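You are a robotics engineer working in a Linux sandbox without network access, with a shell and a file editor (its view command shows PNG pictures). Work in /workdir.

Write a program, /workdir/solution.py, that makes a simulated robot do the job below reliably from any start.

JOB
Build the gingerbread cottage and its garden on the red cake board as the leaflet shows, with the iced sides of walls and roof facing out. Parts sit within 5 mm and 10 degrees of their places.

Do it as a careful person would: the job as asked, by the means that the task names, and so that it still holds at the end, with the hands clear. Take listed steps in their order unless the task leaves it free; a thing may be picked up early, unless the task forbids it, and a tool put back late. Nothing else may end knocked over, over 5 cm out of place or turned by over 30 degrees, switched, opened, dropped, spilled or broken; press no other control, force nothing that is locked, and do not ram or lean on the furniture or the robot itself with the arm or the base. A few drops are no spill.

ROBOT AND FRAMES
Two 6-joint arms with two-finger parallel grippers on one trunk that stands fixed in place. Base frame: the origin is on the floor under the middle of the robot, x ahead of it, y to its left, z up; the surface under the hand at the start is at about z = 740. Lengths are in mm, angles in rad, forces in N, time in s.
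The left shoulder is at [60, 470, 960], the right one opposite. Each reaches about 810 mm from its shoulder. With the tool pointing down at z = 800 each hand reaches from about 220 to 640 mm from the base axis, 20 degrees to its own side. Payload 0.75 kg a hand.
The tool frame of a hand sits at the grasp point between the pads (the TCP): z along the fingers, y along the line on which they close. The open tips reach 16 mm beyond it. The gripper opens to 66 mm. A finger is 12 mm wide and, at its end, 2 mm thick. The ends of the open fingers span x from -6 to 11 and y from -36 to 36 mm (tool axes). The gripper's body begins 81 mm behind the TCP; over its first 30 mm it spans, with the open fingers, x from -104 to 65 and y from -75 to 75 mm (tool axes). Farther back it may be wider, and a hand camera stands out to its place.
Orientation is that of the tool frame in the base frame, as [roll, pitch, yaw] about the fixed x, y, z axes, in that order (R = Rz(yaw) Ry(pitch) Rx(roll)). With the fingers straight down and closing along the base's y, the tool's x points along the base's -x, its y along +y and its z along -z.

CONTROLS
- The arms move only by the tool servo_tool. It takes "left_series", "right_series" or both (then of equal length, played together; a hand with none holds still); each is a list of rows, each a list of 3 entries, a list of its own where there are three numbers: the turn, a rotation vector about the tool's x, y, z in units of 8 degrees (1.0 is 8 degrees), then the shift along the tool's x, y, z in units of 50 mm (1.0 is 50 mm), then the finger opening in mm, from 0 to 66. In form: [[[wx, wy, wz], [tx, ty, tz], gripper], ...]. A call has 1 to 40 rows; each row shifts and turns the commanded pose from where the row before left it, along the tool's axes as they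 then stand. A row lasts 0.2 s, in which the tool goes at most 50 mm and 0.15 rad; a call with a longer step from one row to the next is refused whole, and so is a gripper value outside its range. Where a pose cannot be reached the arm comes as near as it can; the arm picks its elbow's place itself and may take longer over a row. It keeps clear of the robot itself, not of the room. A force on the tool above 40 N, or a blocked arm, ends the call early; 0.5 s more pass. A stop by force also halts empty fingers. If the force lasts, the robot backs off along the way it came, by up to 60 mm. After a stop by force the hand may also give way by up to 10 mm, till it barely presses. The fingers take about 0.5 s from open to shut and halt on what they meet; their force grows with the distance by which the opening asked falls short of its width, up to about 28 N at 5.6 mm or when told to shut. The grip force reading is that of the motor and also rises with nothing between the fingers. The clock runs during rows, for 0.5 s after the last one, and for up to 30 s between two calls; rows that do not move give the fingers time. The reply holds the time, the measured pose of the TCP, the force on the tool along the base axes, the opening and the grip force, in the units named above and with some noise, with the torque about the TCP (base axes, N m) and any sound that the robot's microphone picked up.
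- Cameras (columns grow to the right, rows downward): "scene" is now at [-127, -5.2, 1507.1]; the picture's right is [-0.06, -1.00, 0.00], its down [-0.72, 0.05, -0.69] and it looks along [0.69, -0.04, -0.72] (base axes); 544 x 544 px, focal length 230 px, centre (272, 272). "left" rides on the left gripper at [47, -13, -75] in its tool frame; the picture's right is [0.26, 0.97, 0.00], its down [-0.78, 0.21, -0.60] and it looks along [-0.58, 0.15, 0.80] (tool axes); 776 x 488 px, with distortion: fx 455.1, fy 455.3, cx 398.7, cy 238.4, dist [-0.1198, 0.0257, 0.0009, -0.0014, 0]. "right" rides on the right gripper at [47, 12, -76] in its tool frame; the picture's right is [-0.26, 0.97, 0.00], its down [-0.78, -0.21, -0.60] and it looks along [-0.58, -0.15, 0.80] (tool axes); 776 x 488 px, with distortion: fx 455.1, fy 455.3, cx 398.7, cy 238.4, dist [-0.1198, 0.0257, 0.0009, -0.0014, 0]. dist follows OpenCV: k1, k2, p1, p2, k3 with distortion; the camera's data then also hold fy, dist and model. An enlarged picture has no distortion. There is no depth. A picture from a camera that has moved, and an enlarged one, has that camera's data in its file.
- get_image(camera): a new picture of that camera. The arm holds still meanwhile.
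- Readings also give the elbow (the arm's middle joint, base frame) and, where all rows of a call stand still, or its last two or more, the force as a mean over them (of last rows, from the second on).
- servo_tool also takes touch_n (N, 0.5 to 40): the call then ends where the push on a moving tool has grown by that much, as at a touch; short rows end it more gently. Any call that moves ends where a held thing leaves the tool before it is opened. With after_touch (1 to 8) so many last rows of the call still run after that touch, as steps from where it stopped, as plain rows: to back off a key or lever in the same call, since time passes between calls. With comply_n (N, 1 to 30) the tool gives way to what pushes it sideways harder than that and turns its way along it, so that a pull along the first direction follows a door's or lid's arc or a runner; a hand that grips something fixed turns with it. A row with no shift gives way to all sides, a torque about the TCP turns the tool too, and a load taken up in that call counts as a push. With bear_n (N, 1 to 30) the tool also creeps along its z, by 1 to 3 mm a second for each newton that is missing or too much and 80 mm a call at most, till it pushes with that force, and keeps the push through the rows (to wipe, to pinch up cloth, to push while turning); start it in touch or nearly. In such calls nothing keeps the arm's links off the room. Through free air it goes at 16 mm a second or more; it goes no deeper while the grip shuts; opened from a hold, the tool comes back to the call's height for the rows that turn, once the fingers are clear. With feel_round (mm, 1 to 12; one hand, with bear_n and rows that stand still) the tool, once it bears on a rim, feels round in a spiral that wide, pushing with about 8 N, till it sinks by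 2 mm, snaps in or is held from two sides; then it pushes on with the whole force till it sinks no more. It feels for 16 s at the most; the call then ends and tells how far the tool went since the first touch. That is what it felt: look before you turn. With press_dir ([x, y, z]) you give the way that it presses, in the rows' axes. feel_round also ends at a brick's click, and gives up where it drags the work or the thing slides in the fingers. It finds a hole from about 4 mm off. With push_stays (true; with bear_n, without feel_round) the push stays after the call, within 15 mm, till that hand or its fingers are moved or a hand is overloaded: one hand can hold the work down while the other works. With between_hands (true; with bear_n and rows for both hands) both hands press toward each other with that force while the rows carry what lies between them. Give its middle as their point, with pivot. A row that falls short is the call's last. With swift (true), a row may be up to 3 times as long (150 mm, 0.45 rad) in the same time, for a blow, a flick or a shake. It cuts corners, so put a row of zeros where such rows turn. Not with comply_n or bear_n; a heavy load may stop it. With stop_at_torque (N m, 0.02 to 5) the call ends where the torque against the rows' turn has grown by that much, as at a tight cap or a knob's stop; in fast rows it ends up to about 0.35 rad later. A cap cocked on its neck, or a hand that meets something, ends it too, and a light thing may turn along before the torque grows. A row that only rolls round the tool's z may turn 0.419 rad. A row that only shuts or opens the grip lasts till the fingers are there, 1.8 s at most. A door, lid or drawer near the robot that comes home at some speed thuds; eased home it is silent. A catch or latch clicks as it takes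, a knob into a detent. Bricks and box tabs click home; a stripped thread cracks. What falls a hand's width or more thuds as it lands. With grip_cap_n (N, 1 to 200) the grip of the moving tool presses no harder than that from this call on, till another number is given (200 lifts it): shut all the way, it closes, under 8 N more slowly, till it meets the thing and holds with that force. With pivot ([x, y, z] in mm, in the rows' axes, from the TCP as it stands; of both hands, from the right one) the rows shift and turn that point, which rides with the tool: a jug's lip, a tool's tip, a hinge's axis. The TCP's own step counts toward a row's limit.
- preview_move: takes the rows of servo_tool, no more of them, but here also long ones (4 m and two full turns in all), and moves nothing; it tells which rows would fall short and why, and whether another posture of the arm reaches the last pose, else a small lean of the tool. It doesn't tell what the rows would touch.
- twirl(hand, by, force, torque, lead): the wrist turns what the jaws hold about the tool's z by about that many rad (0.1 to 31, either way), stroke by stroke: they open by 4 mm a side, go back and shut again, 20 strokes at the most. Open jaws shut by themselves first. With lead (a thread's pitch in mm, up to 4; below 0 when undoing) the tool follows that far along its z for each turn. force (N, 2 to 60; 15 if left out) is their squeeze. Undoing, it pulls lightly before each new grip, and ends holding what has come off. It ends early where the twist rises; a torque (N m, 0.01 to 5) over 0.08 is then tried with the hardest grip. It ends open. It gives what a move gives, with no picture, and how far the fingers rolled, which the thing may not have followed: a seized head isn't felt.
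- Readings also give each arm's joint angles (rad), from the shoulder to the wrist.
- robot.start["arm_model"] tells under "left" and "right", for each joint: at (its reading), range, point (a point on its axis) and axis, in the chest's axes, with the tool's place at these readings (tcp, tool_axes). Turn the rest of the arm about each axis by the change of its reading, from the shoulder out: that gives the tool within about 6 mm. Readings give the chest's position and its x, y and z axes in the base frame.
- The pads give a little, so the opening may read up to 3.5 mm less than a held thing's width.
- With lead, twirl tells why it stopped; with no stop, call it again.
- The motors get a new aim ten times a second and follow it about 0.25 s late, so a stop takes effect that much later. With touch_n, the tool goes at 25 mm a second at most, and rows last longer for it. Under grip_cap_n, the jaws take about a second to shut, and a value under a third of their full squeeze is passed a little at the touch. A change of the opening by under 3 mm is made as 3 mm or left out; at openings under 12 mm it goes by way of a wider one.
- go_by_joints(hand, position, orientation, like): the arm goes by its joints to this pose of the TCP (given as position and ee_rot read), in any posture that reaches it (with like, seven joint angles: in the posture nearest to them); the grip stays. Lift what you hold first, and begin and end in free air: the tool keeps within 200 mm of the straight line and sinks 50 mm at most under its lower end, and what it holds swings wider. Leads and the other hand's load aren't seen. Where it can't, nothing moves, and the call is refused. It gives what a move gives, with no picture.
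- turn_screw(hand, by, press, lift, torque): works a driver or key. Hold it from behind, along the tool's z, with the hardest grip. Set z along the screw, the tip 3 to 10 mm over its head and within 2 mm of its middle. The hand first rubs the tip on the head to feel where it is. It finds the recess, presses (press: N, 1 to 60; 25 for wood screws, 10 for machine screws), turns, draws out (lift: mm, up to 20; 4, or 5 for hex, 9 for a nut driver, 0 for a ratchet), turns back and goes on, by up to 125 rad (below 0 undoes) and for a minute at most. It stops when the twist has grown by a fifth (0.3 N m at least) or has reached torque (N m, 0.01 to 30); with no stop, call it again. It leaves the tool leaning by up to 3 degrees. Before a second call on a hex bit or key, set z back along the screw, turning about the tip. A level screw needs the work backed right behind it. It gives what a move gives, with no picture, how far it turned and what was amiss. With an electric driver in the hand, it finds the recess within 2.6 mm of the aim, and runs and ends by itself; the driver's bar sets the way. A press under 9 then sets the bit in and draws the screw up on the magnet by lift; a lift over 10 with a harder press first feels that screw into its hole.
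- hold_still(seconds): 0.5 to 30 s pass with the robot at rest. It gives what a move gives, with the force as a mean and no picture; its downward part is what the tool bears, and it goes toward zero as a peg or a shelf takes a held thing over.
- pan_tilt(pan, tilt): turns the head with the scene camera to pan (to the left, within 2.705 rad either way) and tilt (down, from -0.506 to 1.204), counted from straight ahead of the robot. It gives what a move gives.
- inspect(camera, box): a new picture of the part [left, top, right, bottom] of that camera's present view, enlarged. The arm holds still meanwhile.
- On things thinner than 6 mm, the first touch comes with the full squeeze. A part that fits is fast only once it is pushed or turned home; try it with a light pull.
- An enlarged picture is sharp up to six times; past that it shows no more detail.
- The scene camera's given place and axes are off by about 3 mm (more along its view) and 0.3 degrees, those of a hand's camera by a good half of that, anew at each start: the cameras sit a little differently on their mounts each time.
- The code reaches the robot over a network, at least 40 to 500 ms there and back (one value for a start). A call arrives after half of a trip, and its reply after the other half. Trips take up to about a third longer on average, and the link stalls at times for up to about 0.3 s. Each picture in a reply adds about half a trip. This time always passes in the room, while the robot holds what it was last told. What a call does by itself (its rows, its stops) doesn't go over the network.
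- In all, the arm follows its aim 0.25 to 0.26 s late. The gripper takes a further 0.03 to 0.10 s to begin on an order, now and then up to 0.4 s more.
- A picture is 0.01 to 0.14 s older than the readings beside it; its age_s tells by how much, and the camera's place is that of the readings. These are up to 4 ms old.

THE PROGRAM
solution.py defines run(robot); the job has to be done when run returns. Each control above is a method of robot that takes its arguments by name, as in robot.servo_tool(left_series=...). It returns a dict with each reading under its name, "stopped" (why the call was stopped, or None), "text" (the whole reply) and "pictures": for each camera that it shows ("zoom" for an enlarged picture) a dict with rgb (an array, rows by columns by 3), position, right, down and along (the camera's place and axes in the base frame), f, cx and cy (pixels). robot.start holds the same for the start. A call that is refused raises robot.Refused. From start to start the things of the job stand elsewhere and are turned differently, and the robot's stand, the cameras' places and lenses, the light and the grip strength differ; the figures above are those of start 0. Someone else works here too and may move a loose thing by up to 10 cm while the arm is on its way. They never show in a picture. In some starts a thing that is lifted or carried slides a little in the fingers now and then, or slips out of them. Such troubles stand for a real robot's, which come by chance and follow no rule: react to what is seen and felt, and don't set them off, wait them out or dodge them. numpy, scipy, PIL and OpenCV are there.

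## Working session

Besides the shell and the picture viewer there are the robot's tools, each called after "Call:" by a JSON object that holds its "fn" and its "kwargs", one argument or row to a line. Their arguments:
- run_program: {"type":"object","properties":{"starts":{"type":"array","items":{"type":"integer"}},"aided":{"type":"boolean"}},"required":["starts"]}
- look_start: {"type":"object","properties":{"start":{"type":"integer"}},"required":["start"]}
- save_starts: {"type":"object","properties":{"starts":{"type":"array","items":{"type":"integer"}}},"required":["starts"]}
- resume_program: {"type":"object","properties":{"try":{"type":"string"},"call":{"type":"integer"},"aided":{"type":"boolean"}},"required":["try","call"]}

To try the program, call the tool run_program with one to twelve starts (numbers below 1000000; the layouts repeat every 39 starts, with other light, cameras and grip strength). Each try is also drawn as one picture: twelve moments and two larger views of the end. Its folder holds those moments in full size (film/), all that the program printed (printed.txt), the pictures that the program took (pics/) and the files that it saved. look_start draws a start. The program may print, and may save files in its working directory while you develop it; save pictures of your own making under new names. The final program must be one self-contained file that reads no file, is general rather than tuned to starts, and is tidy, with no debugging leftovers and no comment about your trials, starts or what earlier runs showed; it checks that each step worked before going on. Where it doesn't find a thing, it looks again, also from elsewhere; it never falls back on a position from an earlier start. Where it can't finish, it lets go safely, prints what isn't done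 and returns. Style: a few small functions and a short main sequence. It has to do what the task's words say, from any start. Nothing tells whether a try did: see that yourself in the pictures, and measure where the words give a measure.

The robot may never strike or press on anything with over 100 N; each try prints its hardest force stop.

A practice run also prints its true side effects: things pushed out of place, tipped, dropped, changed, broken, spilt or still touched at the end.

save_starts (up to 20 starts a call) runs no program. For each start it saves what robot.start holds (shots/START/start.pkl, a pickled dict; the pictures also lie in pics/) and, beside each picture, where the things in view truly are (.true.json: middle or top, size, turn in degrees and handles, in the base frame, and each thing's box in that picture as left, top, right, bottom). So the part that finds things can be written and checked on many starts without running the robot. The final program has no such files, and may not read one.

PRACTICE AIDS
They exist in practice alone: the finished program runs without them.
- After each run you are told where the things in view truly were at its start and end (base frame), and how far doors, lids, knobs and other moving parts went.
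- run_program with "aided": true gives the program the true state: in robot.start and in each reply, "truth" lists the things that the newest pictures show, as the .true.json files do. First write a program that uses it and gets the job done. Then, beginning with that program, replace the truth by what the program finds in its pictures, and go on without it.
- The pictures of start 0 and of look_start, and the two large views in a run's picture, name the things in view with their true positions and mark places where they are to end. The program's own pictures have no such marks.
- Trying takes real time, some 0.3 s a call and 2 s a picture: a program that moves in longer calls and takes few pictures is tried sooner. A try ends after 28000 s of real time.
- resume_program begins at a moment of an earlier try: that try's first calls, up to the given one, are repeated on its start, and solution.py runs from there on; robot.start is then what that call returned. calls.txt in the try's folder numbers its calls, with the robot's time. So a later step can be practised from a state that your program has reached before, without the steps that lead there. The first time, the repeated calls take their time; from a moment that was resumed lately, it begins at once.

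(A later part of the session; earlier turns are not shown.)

```bash
cd /workdir && cat src/f_bench.py
```

```text
# ---------------------------------------------------------------- the table and what is on it

ON_TABLE = np.array([1, 1, 0.01, 0.01, 0.01, 0.35])
RESTING = np.array([1.5, 1.5, 1, 2, 2, 2])
SIGHT = 105


def plates(table):
    """The cake board, the rack and the tray, each with the rings or the holder by which it can be drawn."""
    board, rack, tray = board_shape(), rack_shape(), tray_shape()
    return [Part(name, shape, grasps, Site(table, np.eye(4), 0), leeway=2 * ON_TABLE) for name, shape, grasps in (
        ('board', board, handles([RING_PLACES[2] @ shift(y=-30)], 42)),
        ('rack', rack, handles(RACK_SLOTS[:2], 18)),
        ('tray', tray, handles([TRAY_RINGS[1] @ shift(y=25)], 33)))]


def batch(name, shape, grasping, sites, holders=(), edges=(), spares=(), **more):
    """Parts of one kind, one for each site. Those without a holder to start in have to be found."""
    grasps = grasping(shape, *edges)
    parts = [Part(name, shape, grasps, site, [*spares, *holders], **more) for site in sites]
    for part, holder in zip(parts, holders):
        part.parent, part.local = holder.parent, holder.local
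    return parts


def sites(plate, places, stroke=0, **more):
    return [Site(plate, place, stroke, **more) for place in places]


def cottage(board, rack):
    """The parts of the cottage, in the leaflet's order."""
    sides, ends = HOUSE @ turn(Z, [180, 0]), HOUSE @ turn(Z, [-90, 90]) @ shift(y=-45)
    slopes = sides @ shift(z=PEAK) @ turn(X, SLOPE - 90) @ shift(y=-3, z=-91.7)
    slots = [Site(rack, place, depth) for place, depth in zip(RACK_SLOTS, RACK_DEPTHS)]
    walls = batch('side wall', wall_shape(), cookie_grasps, sites(board, sides @ shift(y=-45), 9), slots[:2],
                  edges=(56.8, (42, 50, 58), 16.3, 3.5))
    front, back = sites(board, ends, 66, bearers=walls)
    edges = (56.8, (10, 17, 24), 16.3, 3.5)
    gables = (batch('door gable', gable_shape(True), cookie_grasps, [front], slots[4:5], edges)
              + batch('window gable', gable_shape(False), cookie_grasps, [back], slots[5:], edges))
    door = batch('door', door_shape(), cookie_grasps, sites(board, [DOOR_PLACE], 11.5), sites(rack, [RACK_DOOR], 12.8),
                 edges=(0, (10, 22), 24, 14), spares=sites(board, FENCE_PLACES, 11.5), alike=2)
    roofs = batch('roof panel', roof_shape(), cookie_grasps, sites(board, slopes, 10, way_out=-Y, bearers=gables),
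                  slots[2:4], edges=(57.3, [47.7], 15.5, 4.5))
    ridge = sites(board, [HOUSE @ shift(z=PEAK - 4.8) @ ACROSS], 12, bearers=roofs)
    chimney = batch('chimney', chimney_shape(), chimney_grasps, ridge, sites(rack, [RACK_CHIMNEY], 6), alike=2)
    return walls + gables + door + roofs + chimney


def garden(board, tray):
    """The parts of the garden, in the leaflet's order."""
    slots, beds = sites(board, FENCE_PLACES, 11.5), sites(board, RING_PLACES, 5.5, play=0.8)
    cones, rings = sites(tray, TRAY_CONES, 16.3, play=0.7), sites(tray, TRAY_RINGS, 4.2, play=0.8)
    headings = turn(Z, np.arange(0, 360, 30))
    lollipop_rests = headings @ shift(20, 0, 10.4) @ turn(Y, 81) @ shift(z=-52.5)
    gumdrop_rests = [shift(), *headings @ shift(z=8.6) @ turn(Y, 92) @ shift(z=-10)]
    return (batch('tree', tree_shape(), cookie_grasps, sites(board, TREE_PLACES, 12), sites(tray, TRAY_TREES[::-1], 12.5),
                  edges=(0, [8], 18, 14), spares=slots, alike=2)
            + batch('lollipop', lollipop_shape(), lollipop_grasps, sites(board, LOLLIPOP_PLACES, 16.3, play=0.7),
                    spares=cones, rests=lollipop_rests, alike=18)
            + batch('fence', fence_shape(), cookie_grasps, slots, sites(tray, TRAY_FENCES[::-1], 12.5),
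                    edges=(0, (10, 20), 54, 11), spares=slots, alike=2)
            + batch('purple gumdrop', gumdrop_shape(PURPLE), gumdrop_grasps, beds[:2], spares=rings,
                    rests=gumdrop_rests, alike=18)
            + batch('yellow gumdrop', gumdrop_shape(YELLOW), gumdrop_grasps, beds[2:], spares=rings,
                    rests=gumdrop_rests, alike=18))


class Bench:
    """The robot and its model of the table."""

    def __init__(self, robot):
        self.troubles = Setback, robot.Refused
        self.hands = left, right = Hand(robot, 'left'), Hand(robot, 'right')
        left.other, right.other = right, left
        self.eye = Camera(robot, 'scene', None, camera_pose(robot.start['pictures']['scene']))
        self.table = Body('table')
        self.board, self.rack, self.tray = self.plates = plates(self.table)
        self.fixtures = [Body('trunk', Shape(box(60, 180, -600, 600, 825, 835, DARK), 12), sharp=False),
                         Body('leaflet', leaflet_shape(), sharp=False)]
        self.parts = cottage(self.board, self.rack) + garden(self.board, self.tray)

    def bodies(self, *left_out):
        """All that has been found, but for these bodies."""
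        arms = [piece for hand in self.hands if hand not in left_out for piece in hand.pieces()]
        things = [thing for thing in self.plates + self.parts if thing.parent and self.holder(thing) not in left_out]
        return arms + [thing for thing in things if thing not in left_out] + self.fixtures

    def holder(self, part):
        return next((hand for hand in self.hands if hand.load is part), None)

    def is_free(self, site):
        resting = [part for part in self.parts if part.parent and not self.holder(part)]
        return all(norm((part.centre - site.pose[:3, 3])[:2]) > 25 for part in resting)

    def clearings(self, part, obstacles):
        """Sites on the barest spot of the tray, one for each pose in which a part can rest there."""
        spots = level(list(itertools.product(range(-110, 111, 10), range(-90, 91, 10))), 0)
        tall = obstacles.tree.data[obstacles.tree.data[:, 2] > TABLE + PLATE + 6]
        rooms, _ = cKDTree(tall[:, :2]).query(apply(self.tray.pose, spots)[:, :2])
        spot = spots[rooms.clip(max=part.shape.radius + 25).argmax()]
        return [Site(self.tray, shift(*spot) @ rest, 0, rest[2, :3], play=4) for rest in part.rests]

    def plan(self, part, site, least=2.5):
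        """The best way to get a part to a site, or else to a stopover on the way there."""
        hand, obstacles = self.holder(part), Obstacles(self.bodies(part, *self.hands))
        planner = Planner(part, self.hands, obstacles, self.board.centre * (1, 0.5, 1) + (-65, 0, 50), least)
        leg = partial(planner.from_hold, hand) if hand else partial(planner.from_rest, planner.starts(part.pose, way_out(part)))
        stops = [*filter(self.is_free, part.stopovers), *self.clearings(part, obstacles)]
        plan, end = leg(site), site
        total = plan.cost
        for stop in stops:
            if total > DETOUR + (1 if part.is_round else 4) and (first := leg(stop)).cost < total:
                cost = first.cost + planner.onward(stop, site, stops)
                if cost < total:
                    plan, end, total = first, stop, cost
        if np.isfinite(total):
            return plan, end
        if least < 0:
            raise Setback(f'no way to bring the {part.name} to its place')
        return self.plan(part, site, least - 1)

    def handle(self, plate, goal):
        """The best hold by which to slide a plate to a goal."""
        obstacles, grasps = Obstacles(self.bodies(plate, *self.hands)), plate.grasps
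        costs = [access(hand, plate.pose[None], grasps, LIFT * Z, obstacles, 2.5)[0] + hand.strain(goal @ grasps.tools)
                 for hand in self.hands]
        plan = cheapest(map(grasps.plan, self.hands, costs))
        if not np.isfinite(plan.cost):
            raise Setback(f'no hold on the {plate.name}')
        return plan.hold

    def travel(self, hand, tool, attempts=3):
        goal = hand.angles_for(tool)
        try:
            if abs(goal - hand.angles).max() > 0.06:
                hand.follow(route(hand, goal, Obstacles(self.bodies(hand))), pace=38)
        except Shortfall:
            if attempts == 1:
                raise
            self.travel(hand, tool, attempts - 1)

    def park(self, *hands):
        for hand in hands:
            self.travel(hand, frame(-Z, -X, SHOULDER[hand.side] + (240, 0, 50)))

    def find_plate(self, plate):
        view = self.eye.snap(plate.centre, 200)
        if careful_fit([view], self.bodies(), {plate: 10 * ON_TABLE}, plate).support(plate) < DOUBTFUL:
            raise Setback(f'the {plate.name} is not to be seen')
        return view

    def survey(self):
        """Finds the board by its colour and the two plates beside it, and lines up the head's camera."""
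        self.park(*self.hands)
        view = self.eye.snap((480, 0, TABLE), 450)
        spots = view.spots(patches(colour_map(view, self.fixtures[:1], RED))[0], view.depths(self.fixtures[:1]) - 14)
        middle = np.append((spots.min(0) + spots.max(0))[:2] / 2, TABLE + PLATE)
        for plate, side in zip(self.plates, (0, 1, -1)):
            plate.put(shift(*middle + side * 287 * Y - abs(side) * 10 * X), self.table)
        self.fixtures[1].local = shift(*middle)
        views = [self.find_plate(plate) for plate in self.plates]
        Fit(views, self.bodies(), {self.eye: (3, 3, 5, 0.3, 0.3, 0.3)} | dict.fromkeys(self.plates, 3 * ON_TABLE), rough=())
        for plate in self.plates:
            plate.site.local = plate.local

    def calibrate(self, hand):
        """Finds an arm's bias and how its camera sits."""
        self.travel(hand, frame(-Z, -X, SHOULDER[hand.side] * (0, 0.4, 1) + (self.board.centre[0] - 150) * X))
        views = [self.eye.snap(hand.fingers[0].centre, SIGHT), hand.camera.snap(hand.pose[:3, 3], SIGHT)]
        for doubt in (3, 1):
            careful_fit(views, self.bodies(), {hand: doubt * BIAS_SIGMA, hand.camera: (1.5, 1.5, 1.5, 0.05, 0.05, 0.05)},
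                        hand.fingers[0])
        self.park(hand)

    def snaps(self, body, hands):
        radius = max(body.shape.radius, SIGHT)
        return [camera.snap(body.centre, radius) for camera in [self.eye] + [hand.camera for hand in hands]]

    def look(self, part, hands):
        """Fits the hands, the part and what lies round it to new pictures."""
        holder, wobble = self.holder(part), 3 if part.is_round else p('wob', 0.5)
        if holder and not part.is_round:
            holder.level_load()
        free = {hand: hand.doubt * BIAS_SIGMA for hand in hands}
        free |= {holder.pinch: (2, 0.3, 2, wobble, 3, wobble)} if holder else {part: part.leeway}
        near = {body: 0.3 * RESTING for body in part.site.bearers if norm(body.centre - part.centre) < 150}
        near |= {plate: 0.5 * ON_TABLE for plate in self.plates if 0 < norm(plate.centre - part.centre) < 190}
        fit = careful_fit(self.snaps(part, hands), self.bodies(), free, part, near)
        for hand in hands:
            hand.doubt = 0.3
        return fit

    def viewpoint(self, hand, part, clear_of=()):
        """The pose of a free hand in which its camera adds most to what the head sees of a part."""
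        centre, obstacles = part.centre, Obstacles([*self.bodies(hand), *clear_of])
        ways = RANDOM.normal(size=(6000, 3))
        ways[:, 2] = abs(ways[:, 2]) + 0.4
        eyes = centre + unit(ways) * RANDOM.uniform(240, 420, (6000, 1))
        tools = frame(centre - eyes, RANDOM.normal(size=eyes.shape), eyes) @ inv(hand.camera.local)
        strains = hand.strain(tools)
        tools = tools[np.argsort(strains + RANDOM.random(6000))[:min(np.isfinite(strains).sum(), 80)]]
        points, margins = hand.hull(tools, np.full(len(tools), WIDE_OPEN))
        tools = tools[obstacles.room(points[:, ::4], margins[::4], 45) >= 45][:20]
        free, blurs = {part: np.full(6, 3.0), hand: BIAS_SIGMA}, []
        for tool in tools:
            hand.show(joints_for(hand.side, tool), WIDE_OPEN)
            views = [camera.foresee(centre, SIGHT) for camera in (self.eye, hand.camera)]
            rates = np.concatenate([Outline(view, self.bodies(), 4).rates(free) for view in views])
            blurs.append(np.diag(inv(rates.T @ rates + np.eye(12)))[:6].sum())
        hand.show(hand.angles, hand.opening)
        return tools[np.argmin(blurs)] if blurs else None

    def watch(self, part, foreseen=None):
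        """Brings a free hand's camera to bear on a part, as it will be with its holder in the foreseen pose.

        Gives the hands that see it.
        """
        holder, clear_of = self.holder(part), []
        hand = holder.other if holder else min(self.hands, key=lambda hand: norm(SHOULDER[hand.side] - part.centre))
        if foreseen is not None:
            clear_of = [Body(piece.name, piece.shape, None, piece.pose) for piece in holder.pieces()]
            holder.show(holder.angles_for(foreseen), holder.opening)
        tool = self.viewpoint(hand, part, clear_of)
        hand.other.show(hand.other.angles, hand.other.opening)
        if tool is not None:
            if not holder:
                self.park(hand.other)
            hand.grip(WIDE_OPEN)
            self.travel(hand, tool)
        return [hand] * (tool is not None) + [holder] * bool(holder)

    def views_of_table(self):
        """Pictures of the whole table, from the head first and then from the hands."""
        self.park(*self.hands)
        yield self.eye.snap(self.board.site.pose[:3, 3], 450)
        for plate in self.plates:
            for hand in self.watch(plate):
                self.look(plate, [hand])
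                yield hand.camera.snap(plate.centre, 300)

    def sightings(self, part, view):
        """Spots on the table where a view shows a part's colour that the model doesn't account for."""
        depths = view.depths(self.bodies(part)) - 0.6 * part.shape.radius
        found = [view.spots(patch, depths).mean(0) for patch in patches(colour_map(view, self.bodies(part), part.shape.colour))]
        return [spot for spot in found if (abs(spot - self.board.site.pose[:3, 3] + 45 * X) < (235, 550, 130)).all()][:3]

    def lies_on(self, plate, points, margin=-3):
        return (abs(apply(inv(plate.pose), points)[..., :2]) < plate.shape.edges.max((0, 1))[:2] + margin).all(-1)

    def steadiness(self, part):
        """Favours poses in which a part lies low and doesn't sink into what is under it."""
        points = apply(part.pose, part.shape.cloud)
        floor = TABLE + PLATE * np.any([self.lies_on(plate, points) for plate in self.plates], 0)
        height = apply(part.pose, part.shape.heart)[2] - TABLE + (floor - points[:, 2]).max().clip(0)
        return np.exp(-height / p('kk', 16))

    def recognise(self, part, views, spot, former):
        """Gives a part the pose near a spot that suits the views best, and tells its support."""
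        heart, pivot = shift(*part.shape.heart), Body('pivot')
        silhouette = Silhouette(views, self.bodies(part), part.shape)
        found, starts, fits = silhouette.guesses(spot), [former @ heart], []
        for guess in [frame(Z, found[0, :3, 0], found[0, :3, 3]), *found]:
            distances, degrees = gap(guess @ part.turns[:, None], np.array(starts))
            if len(starts) < 30 and ((distances > 8) | (degrees > 22)).all():
                starts.append(guess)
        part.parent, part.local = pivot, inv(heart)
        hands = {view.camera.parent: 0.3 * BIAS_SIGMA for view in views[1:]}
        before = snapshot(hands)
        for pivot.local in starts:
            restore(before)
            fit = Fit(views, self.bodies(), {pivot: (2, 2, 2, 6, 6, 6)}, hands, rough=(8, 4)[part.is_round:])
            cover = silhouette.cover(pivot.local[None], 0.7)[0]
            fits.append((max(fit.evidence(part), 0.1) * cover * self.steadiness(part), fit))
        best = max(fits, key=lambda pair: pair[0])[1]
        restore(best.state)
        return best.support(part)

    def identify(self, part, spot):
        """Looks at a spot from two sides, and tells whether the part is there."""
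        holder, former, parent = self.holder(part), part.pose, part.parent
        if norm(part.centre - spot) > 30:
            part.put(shift(*spot - part.shape.middle), self.table)
        try:
            hands = self.watch(part)
            views = self.snaps(part, hands)
            careful_fit(views, self.bodies(part), {hand: hand.doubt * BIAS_SIGMA for hand in hands}, self.board)
            if self.recognise(part, views, spot, former) < 0.45:
                return False
            bases = [plate for plate in self.plates if self.lies_on(plate, apply(part.pose, part.shape.heart))]
            former, parent = part.pose, holder.pinch if holder else (bases + [self.table])[0]
            return True
        finally:
            part.put(former, parent)

    def find(self, part):
        """Makes sure of where a part is: where it was thought to be, or else anywhere on the table."""
        holders = [hand for hand in self.hands if hand.load is part]

        def is_seen():
            return self.look(part, holders).support(part) > DOUBTFUL

        if part.parent and is_seen():
            return
        if part.parent and not holders:
            self.park(*self.hands)
            for plate in self.plates:
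                self.find_plate(plate)
        if part.parent and (is_seen() or self.identify(part, part.centre)):
            return
        if not holders:
            part.parent = None
            for view in self.views_of_table():
                if any(self.identify(part, spot) for spot in self.sightings(part, view)):
                    return
        raise Setback(f'the {part.name} is not to be found')
```

```bash
cd /workdir && cat src/g_skills.py
```

```text
# ---------------------------------------------------------------- skills

IN_REACH = 440
RACK_FEET = 6


def foot(part, site):
    """The points of a part that go into a site first."""
    heights = part.shape.cloud @ site.way_out
    return thinned(part.shape.cloud[heights < heights.min() + 5], 6)


def misfit(part, site):
    """How high each point of a part's foot is over its seat, and how far the foot is off its way in."""
    points = foot(part, site)
    offsets = apply(inv(upright_seat(part, site)) @ part.pose, points) - points
    heights = offsets @ site.way_out
    return heights, norm(offsets - np.outer(heights, site.way_out), axis=1).max()


def upright_seat(part, site, height=0):
    """The pose at this height over a seat; a round part keeps its turn about its own axis."""
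    seat = site.seat(height)
    return frame(seat[:3, 2], part.pose[:3, 0], seat[:3, 3]) if part.is_round else seat


def tool_over(site, part, hand, height):
    return upright_seat(part, site, height) @ inv(part.pose) @ hand.pose


def is_seated(bench, part, site):
    middle = shift() if part.is_round else shift(*part.shape.middle)
    distances, degrees = gap(site.pose @ part.turns @ middle, part.pose @ middle)
    aligned = part.pose[2, 2] > 0.98 if part.is_round else degrees.min() < 8.5
    return part.parent is not None and not bench.holder(part) and distances.min() < 4 and aligned


def see(bench, part, hands):
    if bench.look(part, hands).support(part) < DOUBTFUL:
        raise Setback(f'the {part.name} is not where it was thought to be')


def close_on(bench, part, hold, onlookers=()):
    """Brings open fingers round a part by sight and shuts them."""
    hand, play = hold.hand, min((hold.opening - hold.width) / 4, 2)
    hand.hold = hold
    hand.grip(hold.opening)
    bench.travel(hand, part.pose @ hold.tool @ shift(z=-STANDOFF))
    standoff = hand.pose
    try:
        for back in (22, *((14, 12) if play < 2 else ()), 0, 0, 0):
            see(bench, part, [hand, *onlookers])
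            distance, degrees = gap(hand.pose @ shift(*PAD), part.pose @ hold.tool @ shift(*PAD))
            if distance < play and degrees < 4:
                break
            hand.home_in(part.pose @ hold.tool @ shift(z=-back))
        hand.grip(0)
        if not hold.width - 4 < hand.opening < hold.width + 3:
            raise Setback(f'the fingers missed the {part.name}')
    except Setback:
        hand.grip(hold.opening)
        hand.steer(standoff)
        raise


def take(bench, part, hold, onlookers=()):
    close_on(bench, part, hold, onlookers)
    hand = hold.hand
    hand.load, hand.pinch.local = part, shift(*PAD)
    part.put(hand.pose @ inv(hold.tool), hand.pinch)


def let_go(hand):
    """Opens the fingers and draws them away."""
    hand.load = None
    hand.grip(hand.hold.opening)
    hand.steer(hand.pose @ shift(z=-STANDOFF))


def pick_up(bench, part, hold):
    lift, part.home = way_out(part), (part.parent, part.local)
    take(bench, part, hold)
    hold.hand.steer(shift(*lift) @ hold.hand.pose)


def hand_over(bench, part, meeting, hold):
    giver = hold.hand.other
    bench.travel(giver, meeting)
    see(bench, part, [giver])
    take(bench, part, hold, [giver])
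    let_go(giver)


def line_up(bench, part, hand, site, hands):
    """Brings a part's foot just over the mouth of a site, and tells whether it is near enough to go on."""
    for above in (12, 6, 4, 4, 4, 4, 4):
        points = apply(inv(hand.pose) @ part.pose, foot(part, site))
        hand.home_in(tool_over(site, part, hand, site.stroke + above), points, site.pose[:3, :3] @ site.way_out)
        see(bench, part, hands)
        heights, aside = misfit(part, site)
        if aside < site.play and heights.mean() < site.stroke + 8:
            break
    return aside < site.play + 2


def dip(bench, part, hand, site, hands):
    """Lines a stick up and dips it into its bore by the shoulder alone, so that it strays only along a known arc."""
    swing = np.eye(6)[1] / 1000
    rise = (tool_pose(hand.side, hand.angles - swing) @ inv(hand.pose) @ part.pose - part.pose)[:3, 3]
    mouth = Site(site.parent, site.local @ shift(z=site.stroke - 1.5), 1.5, unit(rise) @ site.pose[:3, :3], site.play)
    line_up(bench, part, hand, mouth, hands)
    hand.follow([hand.angles + swing * (misfit(part, mouth)[0].mean() + 4) / norm(rise)], pace=4)
    see(bench, part, hands)
    heights, aside = misfit(part, site)
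    return heights.mean() < site.stroke - 1 and aside < 2.5


def lower(bench, part, hand, site, hands):
    """Lowers a part in steps, with a look and a correction at each. Tells whether it got deep enough to settle."""
    (heights, aside), stalls = misfit(part, site), 0
    while (heights.mean() > 2 or heights.max() > 4.5) and stalls < 3 and aside < 4:
        before = heights.mean()
        height = max(before - (6 if stalls else 22), -1)
        hand.steer(tool_over(site, part, hand, height), pace=5)
        see(bench, part, hands)
        heights, aside = misfit(part, site)
        if heights.mean() > min(height + 4, before - 2):
            stalls += 3 if heights.mean() > site.stroke - 1.5 else 1
    return aside < 4 and heights.max() <= np.clip(0.55 * site.stroke, 4.5, 7)


def enter(bench, part, hand, site, hands):
    """Gets a held part from over a site down into it, and starts afresh where it catches."""
    sag, step = hand.sag, (bench, part, hand, site, hands)
    for _ in range(3):
        if (dip if site.play < 0.75 else line_up)(*step) and lower(*step):
            return
        hand.unwind(sag)
    raise Setback(f'the {part.name} has caught on its way in')


def ease_in(bench, part, hand, site):
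    """Sets a held part into a site by sight and lets go."""
    bench.travel(hand, site.seat(site.stroke + HOVER) @ inv(part.pose) @ hand.pose)
    hands = bench.watch(part, tool_over(site, part, hand, site.stroke / 2))
    try:
        see(bench, part, hands)
        enter(bench, part, hand, site, hands)
    except Setback:
        hand.steer(tool_over(site, part, hand, site.stroke + HOVER))
        raise
    part.put(part.pose, site.parent)
    let_go(hand)
    see(bench, part, hands)


def set_down(bench, hand):
    """Lays a held part as low as it will lie on a bare spot of the tray."""
    part, obstacles = hand.load, Obstacles(bench.bodies(hand))
    held, spots = inv(hand.pose) @ part.pose, bench.tray.centre + RANDOM.uniform(-90, 90, (8000, 3))
    tools, load = pose(Rotation.random(len(spots), RANDOM).as_matrix(), spots), apply(held, thinned(part.shape.cloud, 9))
    tools[:, 2, 3] += TABLE + PLATE + 2 - apply(tools, load)[..., 2].min(1)
    costs = hand.strain(tools) + hand.strain(shift(z=LIFT) @ tools) + apply(tools @ held, [part.shape.middle])[:, 0, 2] / 8
    for tool in tools[np.argsort(costs)[:np.isfinite(costs).sum()]]:
        if obstacles.room(apply(shift(z=6) @ tool, load), 0) > 6 and obstacles.room(*hand.hull(tool, hand.hold.opening)) > 1:
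            bench.travel(hand, shift(z=LIFT) @ tool)
            hand.steer(tool, pace=5)
            part.put(part.pose, bench.tray)
            return let_go(hand)


def notice_losses(bench):
    """Fingers that have shut fully have lost their part. It is first looked for where it came from."""
    for hand in bench.hands:
        if hand.load and hand.opening < 1.5:
            if hand.load.rides_on(hand):
                hand.load.parent, hand.load.local = hand.load.home
            hand.load = None
            hand.steer(shift(z=30) @ hand.pose)


def advance(bench, part, site):
    """Takes a part one stage nearer to a site."""
    holder = bench.holder(part)
    plan, site = bench.plan(part, site)
    bench.park(plan.hold.hand.other)
    if not holder:
        return pick_up(bench, part, plan.hold)
    part.put(holder.pose @ inv(plan.hold.tool), holder.pinch)
    return hand_over(bench, part, plan.meeting, plan.taker) if plan.taker else ease_in(bench, part, holder, site)


@contextmanager
def retrying(bench):
    try:
        yield
    except bench.troubles as trouble:
        print(f'Setback: {trouble}.')


def install(bench, part, site):
    """Works on a part till it is seen to sit in a site."""
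    for _ in range(25):
        with retrying(bench):
            notice_losses(bench)
            bench.find(part)
            if is_seated(bench, part, site):
                return
            advance(bench, part, site)
    raise Setback(f'the {part.name} could not be set in its place')


def drag(bench, plate, goal, lift):
    """Slides a plate by a handle, and bears its front up by the lift meanwhile."""
    hold = bench.handle(plate, goal)
    hand = hold.hand
    bench.park(hand.other)
    close_on(bench, plate, hold)
    start, sag, end = hand.pose, hand.sag, goal @ inv(plate.pose) @ hand.pose
    try:
        for tool in [start] * 3 * bool(lift) + list(straight(start, end, int(gap(start, end)[0] / 25) + 3)[1:]):
            hand.steer(shift(z=lift) @ tool, pace=6)
        hand.steer(end, pace=6)
        hand.unwind(sag)
    finally:
        plate.local = shift(*(hand.pose - start)[:2, 3]) @ plate.local
        let_go(hand)


def clear_way(bench, plate, goal):
    """Puts up the loose parts that a plate would meet on its way to a goal."""
    ways = np.linspace(0, (goal - plate.pose)[:3, 3], 10)
    for part in bench.parts:
        if part.parent is bench.table and bench.lies_on(plate, part.centre - ways, part.shape.radius + 5).any():
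            install(bench, part, next(filter(bench.is_free, part.stopovers), part.site))


def slide(bench, plate, goal, lift=0):
    """Slides a plate over the table to a goal."""
    for _ in range(6):
        with retrying(bench):
            bench.park(*bench.hands)
            bench.find_plate(plate)
            if gap(plate.pose, goal)[0] < 25:
                return
            clear_way(bench, plate, goal)
            drag(bench, plate, goal, lift)
    print(f'The {plate.name} would not slide to its place.')


def draw_near(bench, plate):
    slide(bench, plate, shift(min(IN_REACH - plate.pose[0, 3], 0)) @ plate.pose)


def build(bench):
    """Follows the leaflet. The board and the rack are drawn near for the work and put back before its end."""
    def install_all(parts):
        for part in parts:
            install(bench, part, part.site)

    for part in bench.parts:
        with retrying(bench):
            bench.find(part)
    draw_near(bench, bench.board)
    install_all(bench.parts[:2])
    draw_near(bench, bench.rack)
    install_all(bench.parts[2:-2])
    slide(bench, bench.rack, bench.rack.site.pose, lift=RACK_FEET)
    slide(bench, bench.board, bench.board.site.pose)
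    install_all(bench.parts[-2:])
    with retrying(bench):
        bench.park(*bench.hands)
    install_all(part for part in bench.parts if not any(part in other.site.bearers for other in bench.parts))


def finish(bench):
    """Empties and parks the hands, and tells what isn't done."""
    for hand in bench.hands:
        with suppress(*bench.troubles):
            if hand.load:
                set_down(bench, hand)
        with suppress(*bench.troubles):
            bench.park(hand)
    missing = [part.name for part in bench.parts if not is_seated(bench, part, part.site)]
    print('Not in place: ' + ', '.join(missing) + '.' if missing else 'All parts are in their places.')


def run(robot):
    bench = Bench(robot)
    try:
        bench.survey()
        for hand in bench.hands:
            bench.calibrate(hand)
        build(bench)
    except bench.troubles as trouble:
        print(f'Stopped: {trouble}.')
    finish(bench)
```

```bash
cd /workdir && ls && ls dev runs | head -100 && cat dev/build.py dev/sub.py dev/hooks.py dev/state.py
```

```text
dev
pics
runs
shots
solution.py
src
start0
tmp
dev:
ba.py
ba2.py
base.py
bench.py
bench2.py
build.py
crop.py
descents.py
e1.py
e2.py
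e3.py
e4.py
e5.py
ends.py
fake.py
forces.py
hooks.py
idt.py
jr.py
k2.py
kin.py
layouts.pkl
layouts.py
lg.sh
lib.py
mont.py
montage.py
multi.py
params.json
pt.py
pt2.py
pt3.py
pt4.py
pts.py
rec.py
seg.sh
seq.py
state.py
sub.py
tilts.py
tip.py
vt.py
x1.py
x2.py
x3.py
x4.py

runs:
003_start0
004_start28
005_start28
006_start28
007_start12
007_start20
007_start21
007_start27
007_start38
007_start9
008_start12
008_start13
008_start24
008_start28
009_start12
009_start24
009_start28
010_start28
011_start12
011_start13
011_start19
011_start27
011_start9
012_start17
012_start21
012_start28
013_start0
013_start1
013_start10
013_start11
013_start14
013_start21
013_start22
013_start25
013_start29
013_start3
013_start34
013_start9
014_start0
014_start1
014_start12
014_start16
014_start2
014_start20
014_start3
014_start5
014_start7
014_start8
015_start3
016_start3
017_start3
# build.py dev [ONLY] [extra file] | final
import sys,re;sys.path.insert(0,'/workdir/dev')
from lib import *
s=source()
s=re.sub(r"\bp\('(\w+)', (-?[\d.]+)\)",lambda m:'%g'%round(PARAMS.get(m[1],float(m[2])),1),s)
if sys.argv[1]=='dev':
    s="import os\nfor _k in('OMP_NUM_THREADS','OPENBLAS_NUM_THREADS'): os.environ[_k]='1'\n"+s+f"\nONLY={sys.argv[2] if len(sys.argv)>2 else None}\n"+open('/workdir/dev/state.py').read()+open('/workdir/dev/hooks.py').read()+''.join(open(f).read() for f in sys.argv[3:])
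open('/workdir/solution.py','w').write(s);compile(s,'solution.py','exec');print(len(s.split('\n')),'lines')
def sub(f,a,b):
    import glob
    f=glob.glob('/workdir/src/'+f+'*.py')[0];s=open(f).read();assert s.count(a)==1,(f,s.count(a),a);open(f,'w').write(s.replace(a,b))
def between(f,a,b,new):
    import glob
    f=glob.glob('/workdir/src/'+f+'*.py')[0];s=open(f).read();assert s.count(a)==1,(f,a);i=s.index(a);j=s.index(b,i) if b else len(s);open(f,'w').write(s[:i]+new+s[j:])


# ================================================================ DEV HOOKS
import pickle as _pk, time as _tm, traceback as _tb, os as _os, functools as _ft
cv2.setNumThreads(1)
np.set_printoptions(precision=1,suppress=True,linewidth=250)
_D=dict(n=0,t=0,B=None,truth=None,log=None,pk=None)
def _say(*a):
    print(f"[{_D['n']} {_D['t']:.0f}s]",*a,file=_D['log'],flush=True)
def _rec(**k): _pk.dump(dict(k,n=_D['n'],t=_D['t']),_D['pk']);_D['pk'].flush()
class _Robot:
    def __init__(s,r): s.r=r;s.start=r.start;s.Refused=r.Refused
    def __getattr__(s,name):
        def call(**k):
            r=getattr(s.r,name)(**k);_D['n']+=1;_D['t']=r.get('t',_D['t'])
            if r.get('truth'): _D['truth']=r['truth']
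            for p_ in r['pictures'].values(): p_['n']=_D['n']
            odd=[l for l in r['text'].split('\n') if any(w in l for w in('heard','stopped','reach','body'))]
            if odd: _say('!!',odd)
            if name!='inspect': _rec(kind='call',name=name,r={a:b for a,b in r.items() if a not in('pictures','text','truth')},aims=[h.aim for h in _D['B'].hands] if _D['B'] else None,ways=[h.lead for h in _D['B'].hands] if _D['B'] else None,side=[a[0] for a in k if 'series' in a])
            return r
        return call
def _wrap(owner,name,around):
    f=owner[name] if isinstance(owner,dict) else getattr(owner,name)
    g=_ft.wraps(f)(lambda *a,**k: around(f,*a,**k))
    owner.__setitem__(name,g) if isinstance(owner,dict) else setattr(owner,name,g)
def _init(f,s,*a): f(s,*a);_D['B']=s
_wrap(Bench,'__init__',_init)
def _view(f,s,camera,picture): f(s,camera,picture);s.n=picture.get('n')
_wrap(View,'__init__',_view)
def _dev(a,b):
    d=inv(a)@b;return np.r_[b[:3,3]-a[:3,3],np.degrees(a[:3,:3]@rotation_vector(d))]
def _fit(f,views,bodies,sought,subject,steady={}):
    B=_D['B'];pre=get_state(B);K={id(v):k for k,v in nodes_of(B).items()};p0={n:n.pose for n in sought};t=_tm.process_time();s0=subject.pose@shift(*subject.shape.middle)
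    fit=f(views,bodies,sought,subject,steady)
    tr=''
    if _D['truth'] and subject in B.parts and subject.parent:
        c=min(_D['truth'],key=lambda t:norm(np.array(t['centre'])-subject.centre));tr=f"est-true {subject.centre-c['centre']} tilt {c['tilt']}"
    _rec(kind='fit',pre=pre,post=get_state(B),views=[(K[id(v.camera)],v.n) for v in views],sought={K[id(n)]:s for n,s in sought.items()},steady={K[id(n)]:s for n,s in steady.items()},subject=K.get(id(subject)),truth=_D['truth'],support=fit.support(subject))
    _say(f"   fit {subject.name} sup {fit.support(subject):.2f} agr",' '.join(f'{fit.agreement(v):.2f}' for v in views),f"w{fit.sigmas[0]/list(sought.values())[0][0] if sought else 0:.0f} cpu {_tm.process_time()-t:.1f}",'moved',_dev(s0,subject.pose@shift(*subject.shape.middle)),
         ' '.join(f'{K[id(n)]} {_dev(p0[n],n.pose) if n in B.hands else _dev(pre[K[id(n)]][1],n.local)}' for n in sought if n is not subject),tr)
    return fit
_wrap(globals(),'careful_fit',_fit)
def _fp(f,s,plate):
    r=f(s,plate);_say(f'plate {plate.name} at {plate.pose[:2,3]} off home {_dev(plate.site.pose,plate.pose)}');return r
_wrap(Bench,'find_plate',_fp)
def _steer(f,s,target,*a,**k):
    d=_dev(s.pose,target);n=_D['n'];f(s,target,*a,**k);_say(f'   steer {s.side} {d} left {_dev(target,s.pose)} calls {_D["n"]-n}')
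_wrap(Hand,'steer',_steer)
def _home(f,s,target,points=PAD[None],*a):
    n=_D['n'];f(s,target,points,*a);m=shift(*points.mean(0));_say(f'   home {s.side} left {_dev(target@m,s.pose@m)} calls {_D["n"]-n}')
_wrap(Hand,'home_in',_home)
def _travel(f,s,hand,tool,*a):
    n=_D['n'];t=_tm.process_time();f(s,hand,tool,*a)
    if n!=_D['n']: _say(f'   travel {hand.side} to {tool[:3,3]} z {np.round(tool[:3,2]*10)} left {_dev(tool,hand.pose)} q {np.round(hand.joints*10)} bias {np.degrees(hand.bias)} cpu {_tm.process_time()-t:.1f}')
_wrap(Bench,'travel',_travel)
def _plan(f,s,part,site,*a):
    t=_tm.process_time();plan,to=f(s,part,site,*a)
    if a: _say('relaxed',a);return plan,to
    _say(f"plan {part.name} {plan.hold.hand.side} cost {plan.cost:.1f} pad {apply(plan.hold.tool,PAD)} w {plan.hold.width}",f'-> pad {apply(plan.taker.tool,PAD)}' if plan.taker else '',f'STOPOVER {to.pose[:3,3]} {to.pose[:3,2]}'*(to is not site),f'cpu {_tm.process_time()-t:.1f}');return plan,to
_wrap(Bench,'plan',_plan)
def _grip(f,s,o):
    n=_D['n'];f(s,o)
    if n!=_D['n'] and o==0: _say(f'   shut {s.side} {s.opening}')
_wrap(Hand,'grip',_grip)
def _misfit(f,*a): r=f(*a);_say(f'      misfit h {r[0].mean():.1f} max {r[0].max():.1f} aside {r[1]:.1f}');return r
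_wrap(globals(),'misfit',_misfit)
def _named(f,*a,**k):
    _say(f.__name__,*[x.name for x in a if isinstance(x,Body)])
    try: return f(*a,**k)
    except Setback as e: _say('SETBACK',f.__name__,e);raise
for _n in('pick_up','hand_over','ease_in','let_go','drag','set_down'):
    if _n in globals(): _wrap(globals(),_n,_named)
def _advance(f,*a,**k):
    try: return f(*a,**k)
    except Setback as e: _say('SETBACK',e);raise
_wrap(globals(),'advance',_advance)
def _install(f,B,part,*a):
    i=B.parts.index(part)
    if ONLY is not None and i not in ONLY: return True
    t=_D['t'];r=f(B,part,*a);m=shift(*part.shape.middle);_say('=====' if _D['t']>t else '-----',i,part.name,f"{_D['t']-t:.0f}s",_dev(min(part.site.pose@part.turns,key=lambda a:gap(a,part.pose)[1])@m,part.pose@m));return r
_wrap(globals(),'install',_install)
_wrap(Bench,'find',_advance)
def _snaps(f,s,body,hands):
    _D['views']=f(s,body,hands);_D['pre']=get_state(s);return _D['views']
_wrap(Bench,'snaps',_snaps)
def _identify(f,s,part,spot):
    t=_tm.process_time();former=(part.parent is not None,part.pose);r=f(s,part,spot);K={id(v):k for k,v in nodes_of(s).items()};tr=''
    if _D['truth']:
        c=min(_D['truth'],key=lambda t:norm(np.array(t['centre'])-part.centre));tr=f"est-true {part.centre-c['centre']} tilt {c['tilt']} {c['name']}"
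    _rec(kind='fit',what='identify',spot=spot,former=former,pre=_D['pre'],post=get_state(s),views=[(K[id(v.camera)],v.n) for v in _D['views']],subject=K[id(part)],truth=_D['truth'],support=0,ok=r)
    _say(f'identify {part.name} {r} at {part.centre} tilt {np.degrees(np.arccos(part.pose[2,2])):.0f} on',part.parent and part.parent.name,f'cpu {_tm.process_time()-t:.1f}',tr);return r
_wrap(Bench,'identify',_identify)
_run=run
def run(robot):
    _D['log']=open('dev.log','w');_D['pk']=open('dev.pkl','wb');_pk.dump(robot.start,open('start.pkl','wb'))
    try: (globals().get('experiment') or _run)(_Robot(robot))
    except Exception: _say(_tb.format_exc());print(_tb.format_exc()[-700:])
    _say('END cpu',_tm.process_time());_rec(kind='end',post=get_state(_D['B']))
# shared by the run hooks and the offline tools
def nodes_of(B):
    N={'eye':B.eye,'table':B.table,'trunk':B.fixtures[0],'leaflet':B.fixtures[1]}
    N.update({p.name:p for p in B.plates});N.update({f'p{i}':p for i,p in enumerate(B.parts)})
    for h in B.hands: N.update({h.side:h,h.side+'.pinch':h.pinch,h.side+'.cam':h.camera})
    return N
def get_state(B):
    N=nodes_of(B);K={id(v):k for k,v in N.items()}
    S={k:(K.get(id(v.parent)),v.local.copy()) for k,v in N.items()}
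    S['homes']=[p.site.local for p in B.plates]
    S['hands']=[dict(joints=h.joints,bias=h.bias,opening=h.opening,doubt=h.doubt,aim=h.aim,lead=h.lead,jaws=h.jaws,hold=h.hold and tuple(h.hold[1:]),load=K.get(id(h.load))) for h in B.hands]
    return S
def set_state(B,S):
    N=nodes_of(B)
    for k,v in N.items(): v.parent,v.local=N.get(S[k][0]),S[k][1].copy()
    for p_,m in zip(B.plates,S.get('homes',[])): p_.site.local=m
    for h,d in zip(B.hands,S['hands']): vars(h).update(d);h.load=N.get(d['load']);h.hold=d.get('hold') and Hold(h,*d['hold']);h.show(h.angles,h.opening)
```

View /workdir/start0/pics/000_scene.png

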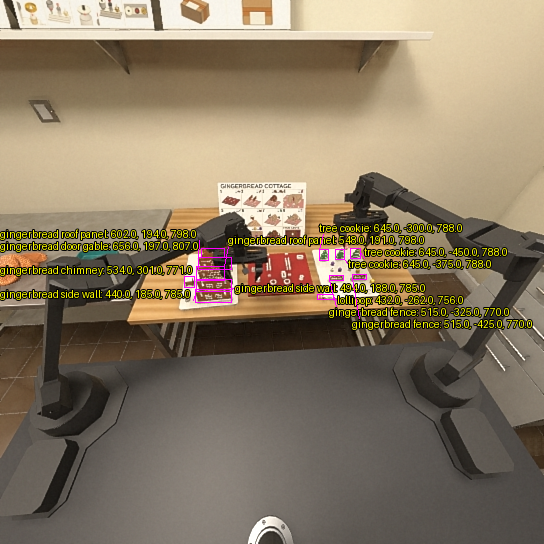

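```bash
cd /workdir && cat dev/rec.py dev/lib.py dev/multi.py dev/lg.sh dev/seg.sh dev/ends.py; ls runs | tail -40; nproc; free -g; df -h /workdir | tail -1
```

```text
# offline access to a run's records
import sys;sys.path.insert(0,'/workdir/dev')
from lib import *
use(globals(),'abcdefgh');exec(open('/workdir/dev/state.py').read())
np.set_printoptions(precision=1,suppress=True,linewidth=220)
def folder(run): return sorted(glob.glob(f"/workdir/runs/{run}*"))[0]
def records(run):
    out=[];f=open(folder(run)+'/dev.pkl','rb')
    while True:
        try: out.append(pickle.load(f))
        except Exception: return out
class Run:
    Refused=KeyError
    def __init__(s,run):
        s.dir=folder(run);s.start=pickle.load(open(s.dir+'/start.pkl','rb'));s.B=Bench(s);s.N=nodes_of(s.B);s.recs=records(run);s.fits=[r for r in s.recs if r['kind']=='fit']
        s.pic=dict(zip([int(l.split()[0]) for l in open(s.dir+'/calls.txt') if 'inspect' in l],sorted((f[:-4] for f in glob.glob(s.dir+'/pics/*_zoom.png')),key=lambda f:int(f.split('/')[-1].split('_')[0]))))
    def fit(s,n): return [r for r in s.fits if r['n']>=n][0]
    def views(s,r): return [View(s.N[c],load(s.pic[n])) for c,n in r['views']]
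    def refit(s,r):
        set_state(s.B,r['pre']);V=s.views(r);return V,careful_fit(V,s.B.bodies(),{s.N[k]:v for k,v in r['sought'].items()},s.N[r['subject']],{s.N[k]:v for k,v in r['steady'].items()})
def dev(a,b):
    d=inv(a)@b;return np.r_[b[:3,3]-a[:3,3],np.degrees(a[:3,:3]@rotation_vector(d))]
if __name__=='__main__':
    # rec.py RUN pre|post|raw|refit cols scale n...
    R=Run(sys.argv[1]);ims=[];labs=[];sc=float(sys.argv[4])
    for a in sys.argv[5:]:
        n,_,sel=a.partition(':');r=R.fit(int(n))
        if sys.argv[2]=='refit': V,f=R.refit(r);print(n,f.support(R.N[r['subject']]),[round(f.agreement(v),2) for v in V])
        else: set_state(R.B,r['pre' if sys.argv[2]=='pre' else 'post']);V=R.views(r)
        for i,(v,(c,k)) in enumerate(zip(V,r['views'])):
            if sel and str(i) not in sel: continue
            im=v.rgb[...,::-1].copy() if sys.argv[2]=='raw' else overlay(v,R.B.bodies())
            ims.append(cv2.resize(im,None,fx=sc,fy=sc,interpolation=cv2.INTER_AREA));labs.append(f'{k} {c}')
    montage(ims,int(sys.argv[3]),'/workdir/tmp/a.png',labs)
import os
for k in('OMP_NUM_THREADS','OPENBLAS_NUM_THREADS'): os.environ[k]='1'
# loads src/*.py into one namespace with tunable parameters
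import glob,json,os,sys,pickle,time
import numpy as np,cv2
sys.path.insert(0,'/workdir/dev')
from montage import montage
from vt import load,tagged
PF='/workdir/dev/params.json'
PARAMS=json.load(open(PF)) if os.path.exists(PF) else {}
DEFAULTS={}
def p(name,v): DEFAULTS.setdefault(name,v);return PARAMS.get(name,v)
def source(which='abcdefgh'): return ''.join(open(f).read() for f in sorted(glob.glob('/workdir/src/*.py')) if os.path.basename(f)[0] in which)
def use(ns,which='abc'): ns['p']=p;exec(compile(source(which),'src','exec'),ns)
def campose(c): 
    M=np.eye(4);U,_,V=np.linalg.svd(np.array([c['right'],c['down'],c['along']]).T);M[:3,:3]=U@V;M[:3,3]=c['position'];return M
def overlay(view,bodies,zoom=1,crop=None):
    import copy
    v=copy.copy(view);v.focal=view.focal*zoom;v.centre=view.centre*zoom;v.size=view.size*zoom
    keys,colours,owners=v.render(bodies,1);c=colours[keys&0xFFFF]
    im=cv2.resize(view.rgb,None,fx=zoom,fy=zoom,interpolation=cv2.INTER_CUBIC)[...,::-1].copy()
    o=owners[keys&0xFFFF]
    e=np.zeros(keys.shape,bool);e[:-1]|=(np.abs(c[1:]-c[:-1]).max(2)>14)|(o[1:]!=o[:-1]);e[:,:-1]|=(np.abs(c[:,1:]-c[:,:-1]).max(2)>14)|(o[:,1:]!=o[:,:-1])
    im[e]=(im[e]*.3+np.array([255,255,0])*.7).astype(np.uint8)
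    return im
# multi.py mode half cols RUN:n ... : crops round the subject of fits from several runs
import sys;sys.path.insert(0,'/workdir/dev')
from rec import *
mode,half,cols=sys.argv[1],float(sys.argv[2]),int(sys.argv[3]);ims=[];labs=[];Rs={}
for a in sys.argv[4:]:
    run,n=a.split(':');R=Rs.get(run) or Rs.setdefault(run,Run(run));r=R.fit(int(n));set_state(R.B,r['pre' if mode=='pre' else 'post']);body=R.N[r['subject']]
    for v,(c,k) in zip(R.views(r),r['views']):
        im=v.rgb[...,::-1].copy() if mode=='raw' else overlay(v,R.B.bodies());px=v.pixels(body.centre);h=half*v.focal/apply(inv(v.camera.pose),body.centre)[2];s=130/h
        ims.append(cv2.warpAffine(im,np.array([[s,0,130-s*px[0]],[0,s,130-s*px[1]]]),(260,260),flags=cv2.INTER_CUBIC));labs.append(f'{run[4:]} {k} {c}')
montage(ims,cols,'/workdir/tmp/a.png',labs)
#!/bin/bash
# lg.sh RUN n0 n1 [width] [all]: the log between two calls
awk -v a=$2 -v b=$3 '{n=substr($1,2)+0} n>=a && n<=b' /workdir/runs/$1/dev.log | if [ -z "$5" ]; then grep -v "   steer\|   home"; else cat; fi | sed -E 's/ agr ([0-9. ]+) w([0-9]) cpu [0-9.]+/ \1 w\2/; s/ q \[.*//; s/ +/ /g; s/\[ /[/g; s/^\[([0-9]+) [0-9]+s\]/\1/' | cut -c1-${4:-150}
#!/bin/bash
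# seg.sh RUN PART [width]: the log of one part, without the moves
awk -v k=$2 'BEGIN{p=(k==0)} p; $3=="=====" && $4==k-1 {p=1} $3=="=====" && $4==k {exit}' /workdir/runs/$1/dev.log | grep -v "   steer\|   home" | sed -E 's/ agr ([0-9. ]+) w([0-9]) cpu [0-9.]+/ \1 w\2/; s/ q \[.*//; s/ +/ /g; s/\[ /[/g' | cut -c1-${3:-150}
# ends.py RUNPREFIX: last known true tilt/height of the things on the board
import sys,glob,pickle,numpy as np
def recs(d):
    f=open(d+'/dev.pkl','rb')
    while True:
        try: yield pickle.load(f)
        except EOFError: return
for d in sorted(glob.glob('/workdir/runs/'+sys.argv[1]+'*')):
    T=[r['truth'] for r in recs(d) if r.get('truth')][-25:];seen=[]
    for tr in T[::-1]:
        for t in tr:
            if all(np.linalg.norm(np.array(t['centre'])-s['centre'])>10 for s in seen): seen.append(t)
    print(d.split('_')[-1],' '.join(f"{t['name'].split()[-1][:4] if 'tree' not in t['name'] else 'tree'}:{t['tilt']}/{t['centre'][2]:.0f}" for t in sorted(seen,key=lambda t:t['name']) if any(k in t['name'] for k in('gum','lolli','fence','tree','sugar','chim'))))
013_start29
013_start3
013_start34
013_start9
014_start0
014_start1
014_start12
014_start16
014_start2
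014_start20
014_start3
014_start5
014_start7
014_start8
015_start3
016_start3
017_start3
018_start3
019_start0
019_start11
019_start17
019_start21
019_start25
019_start26
019_start29
019_start34
019_start7
019_start9
020_start0
020_start10
020_start16
020_start21
020_start24
020_start25
020_start26
020_start29
020_start3
020_start34
020_start5
020_start7
2
               total        used        free      shared  buff/cache   available
Mem:               3           0           3           0           0           3
Swap:              0           0           0
/dev/vda        252G   13G   70G  15% /
```

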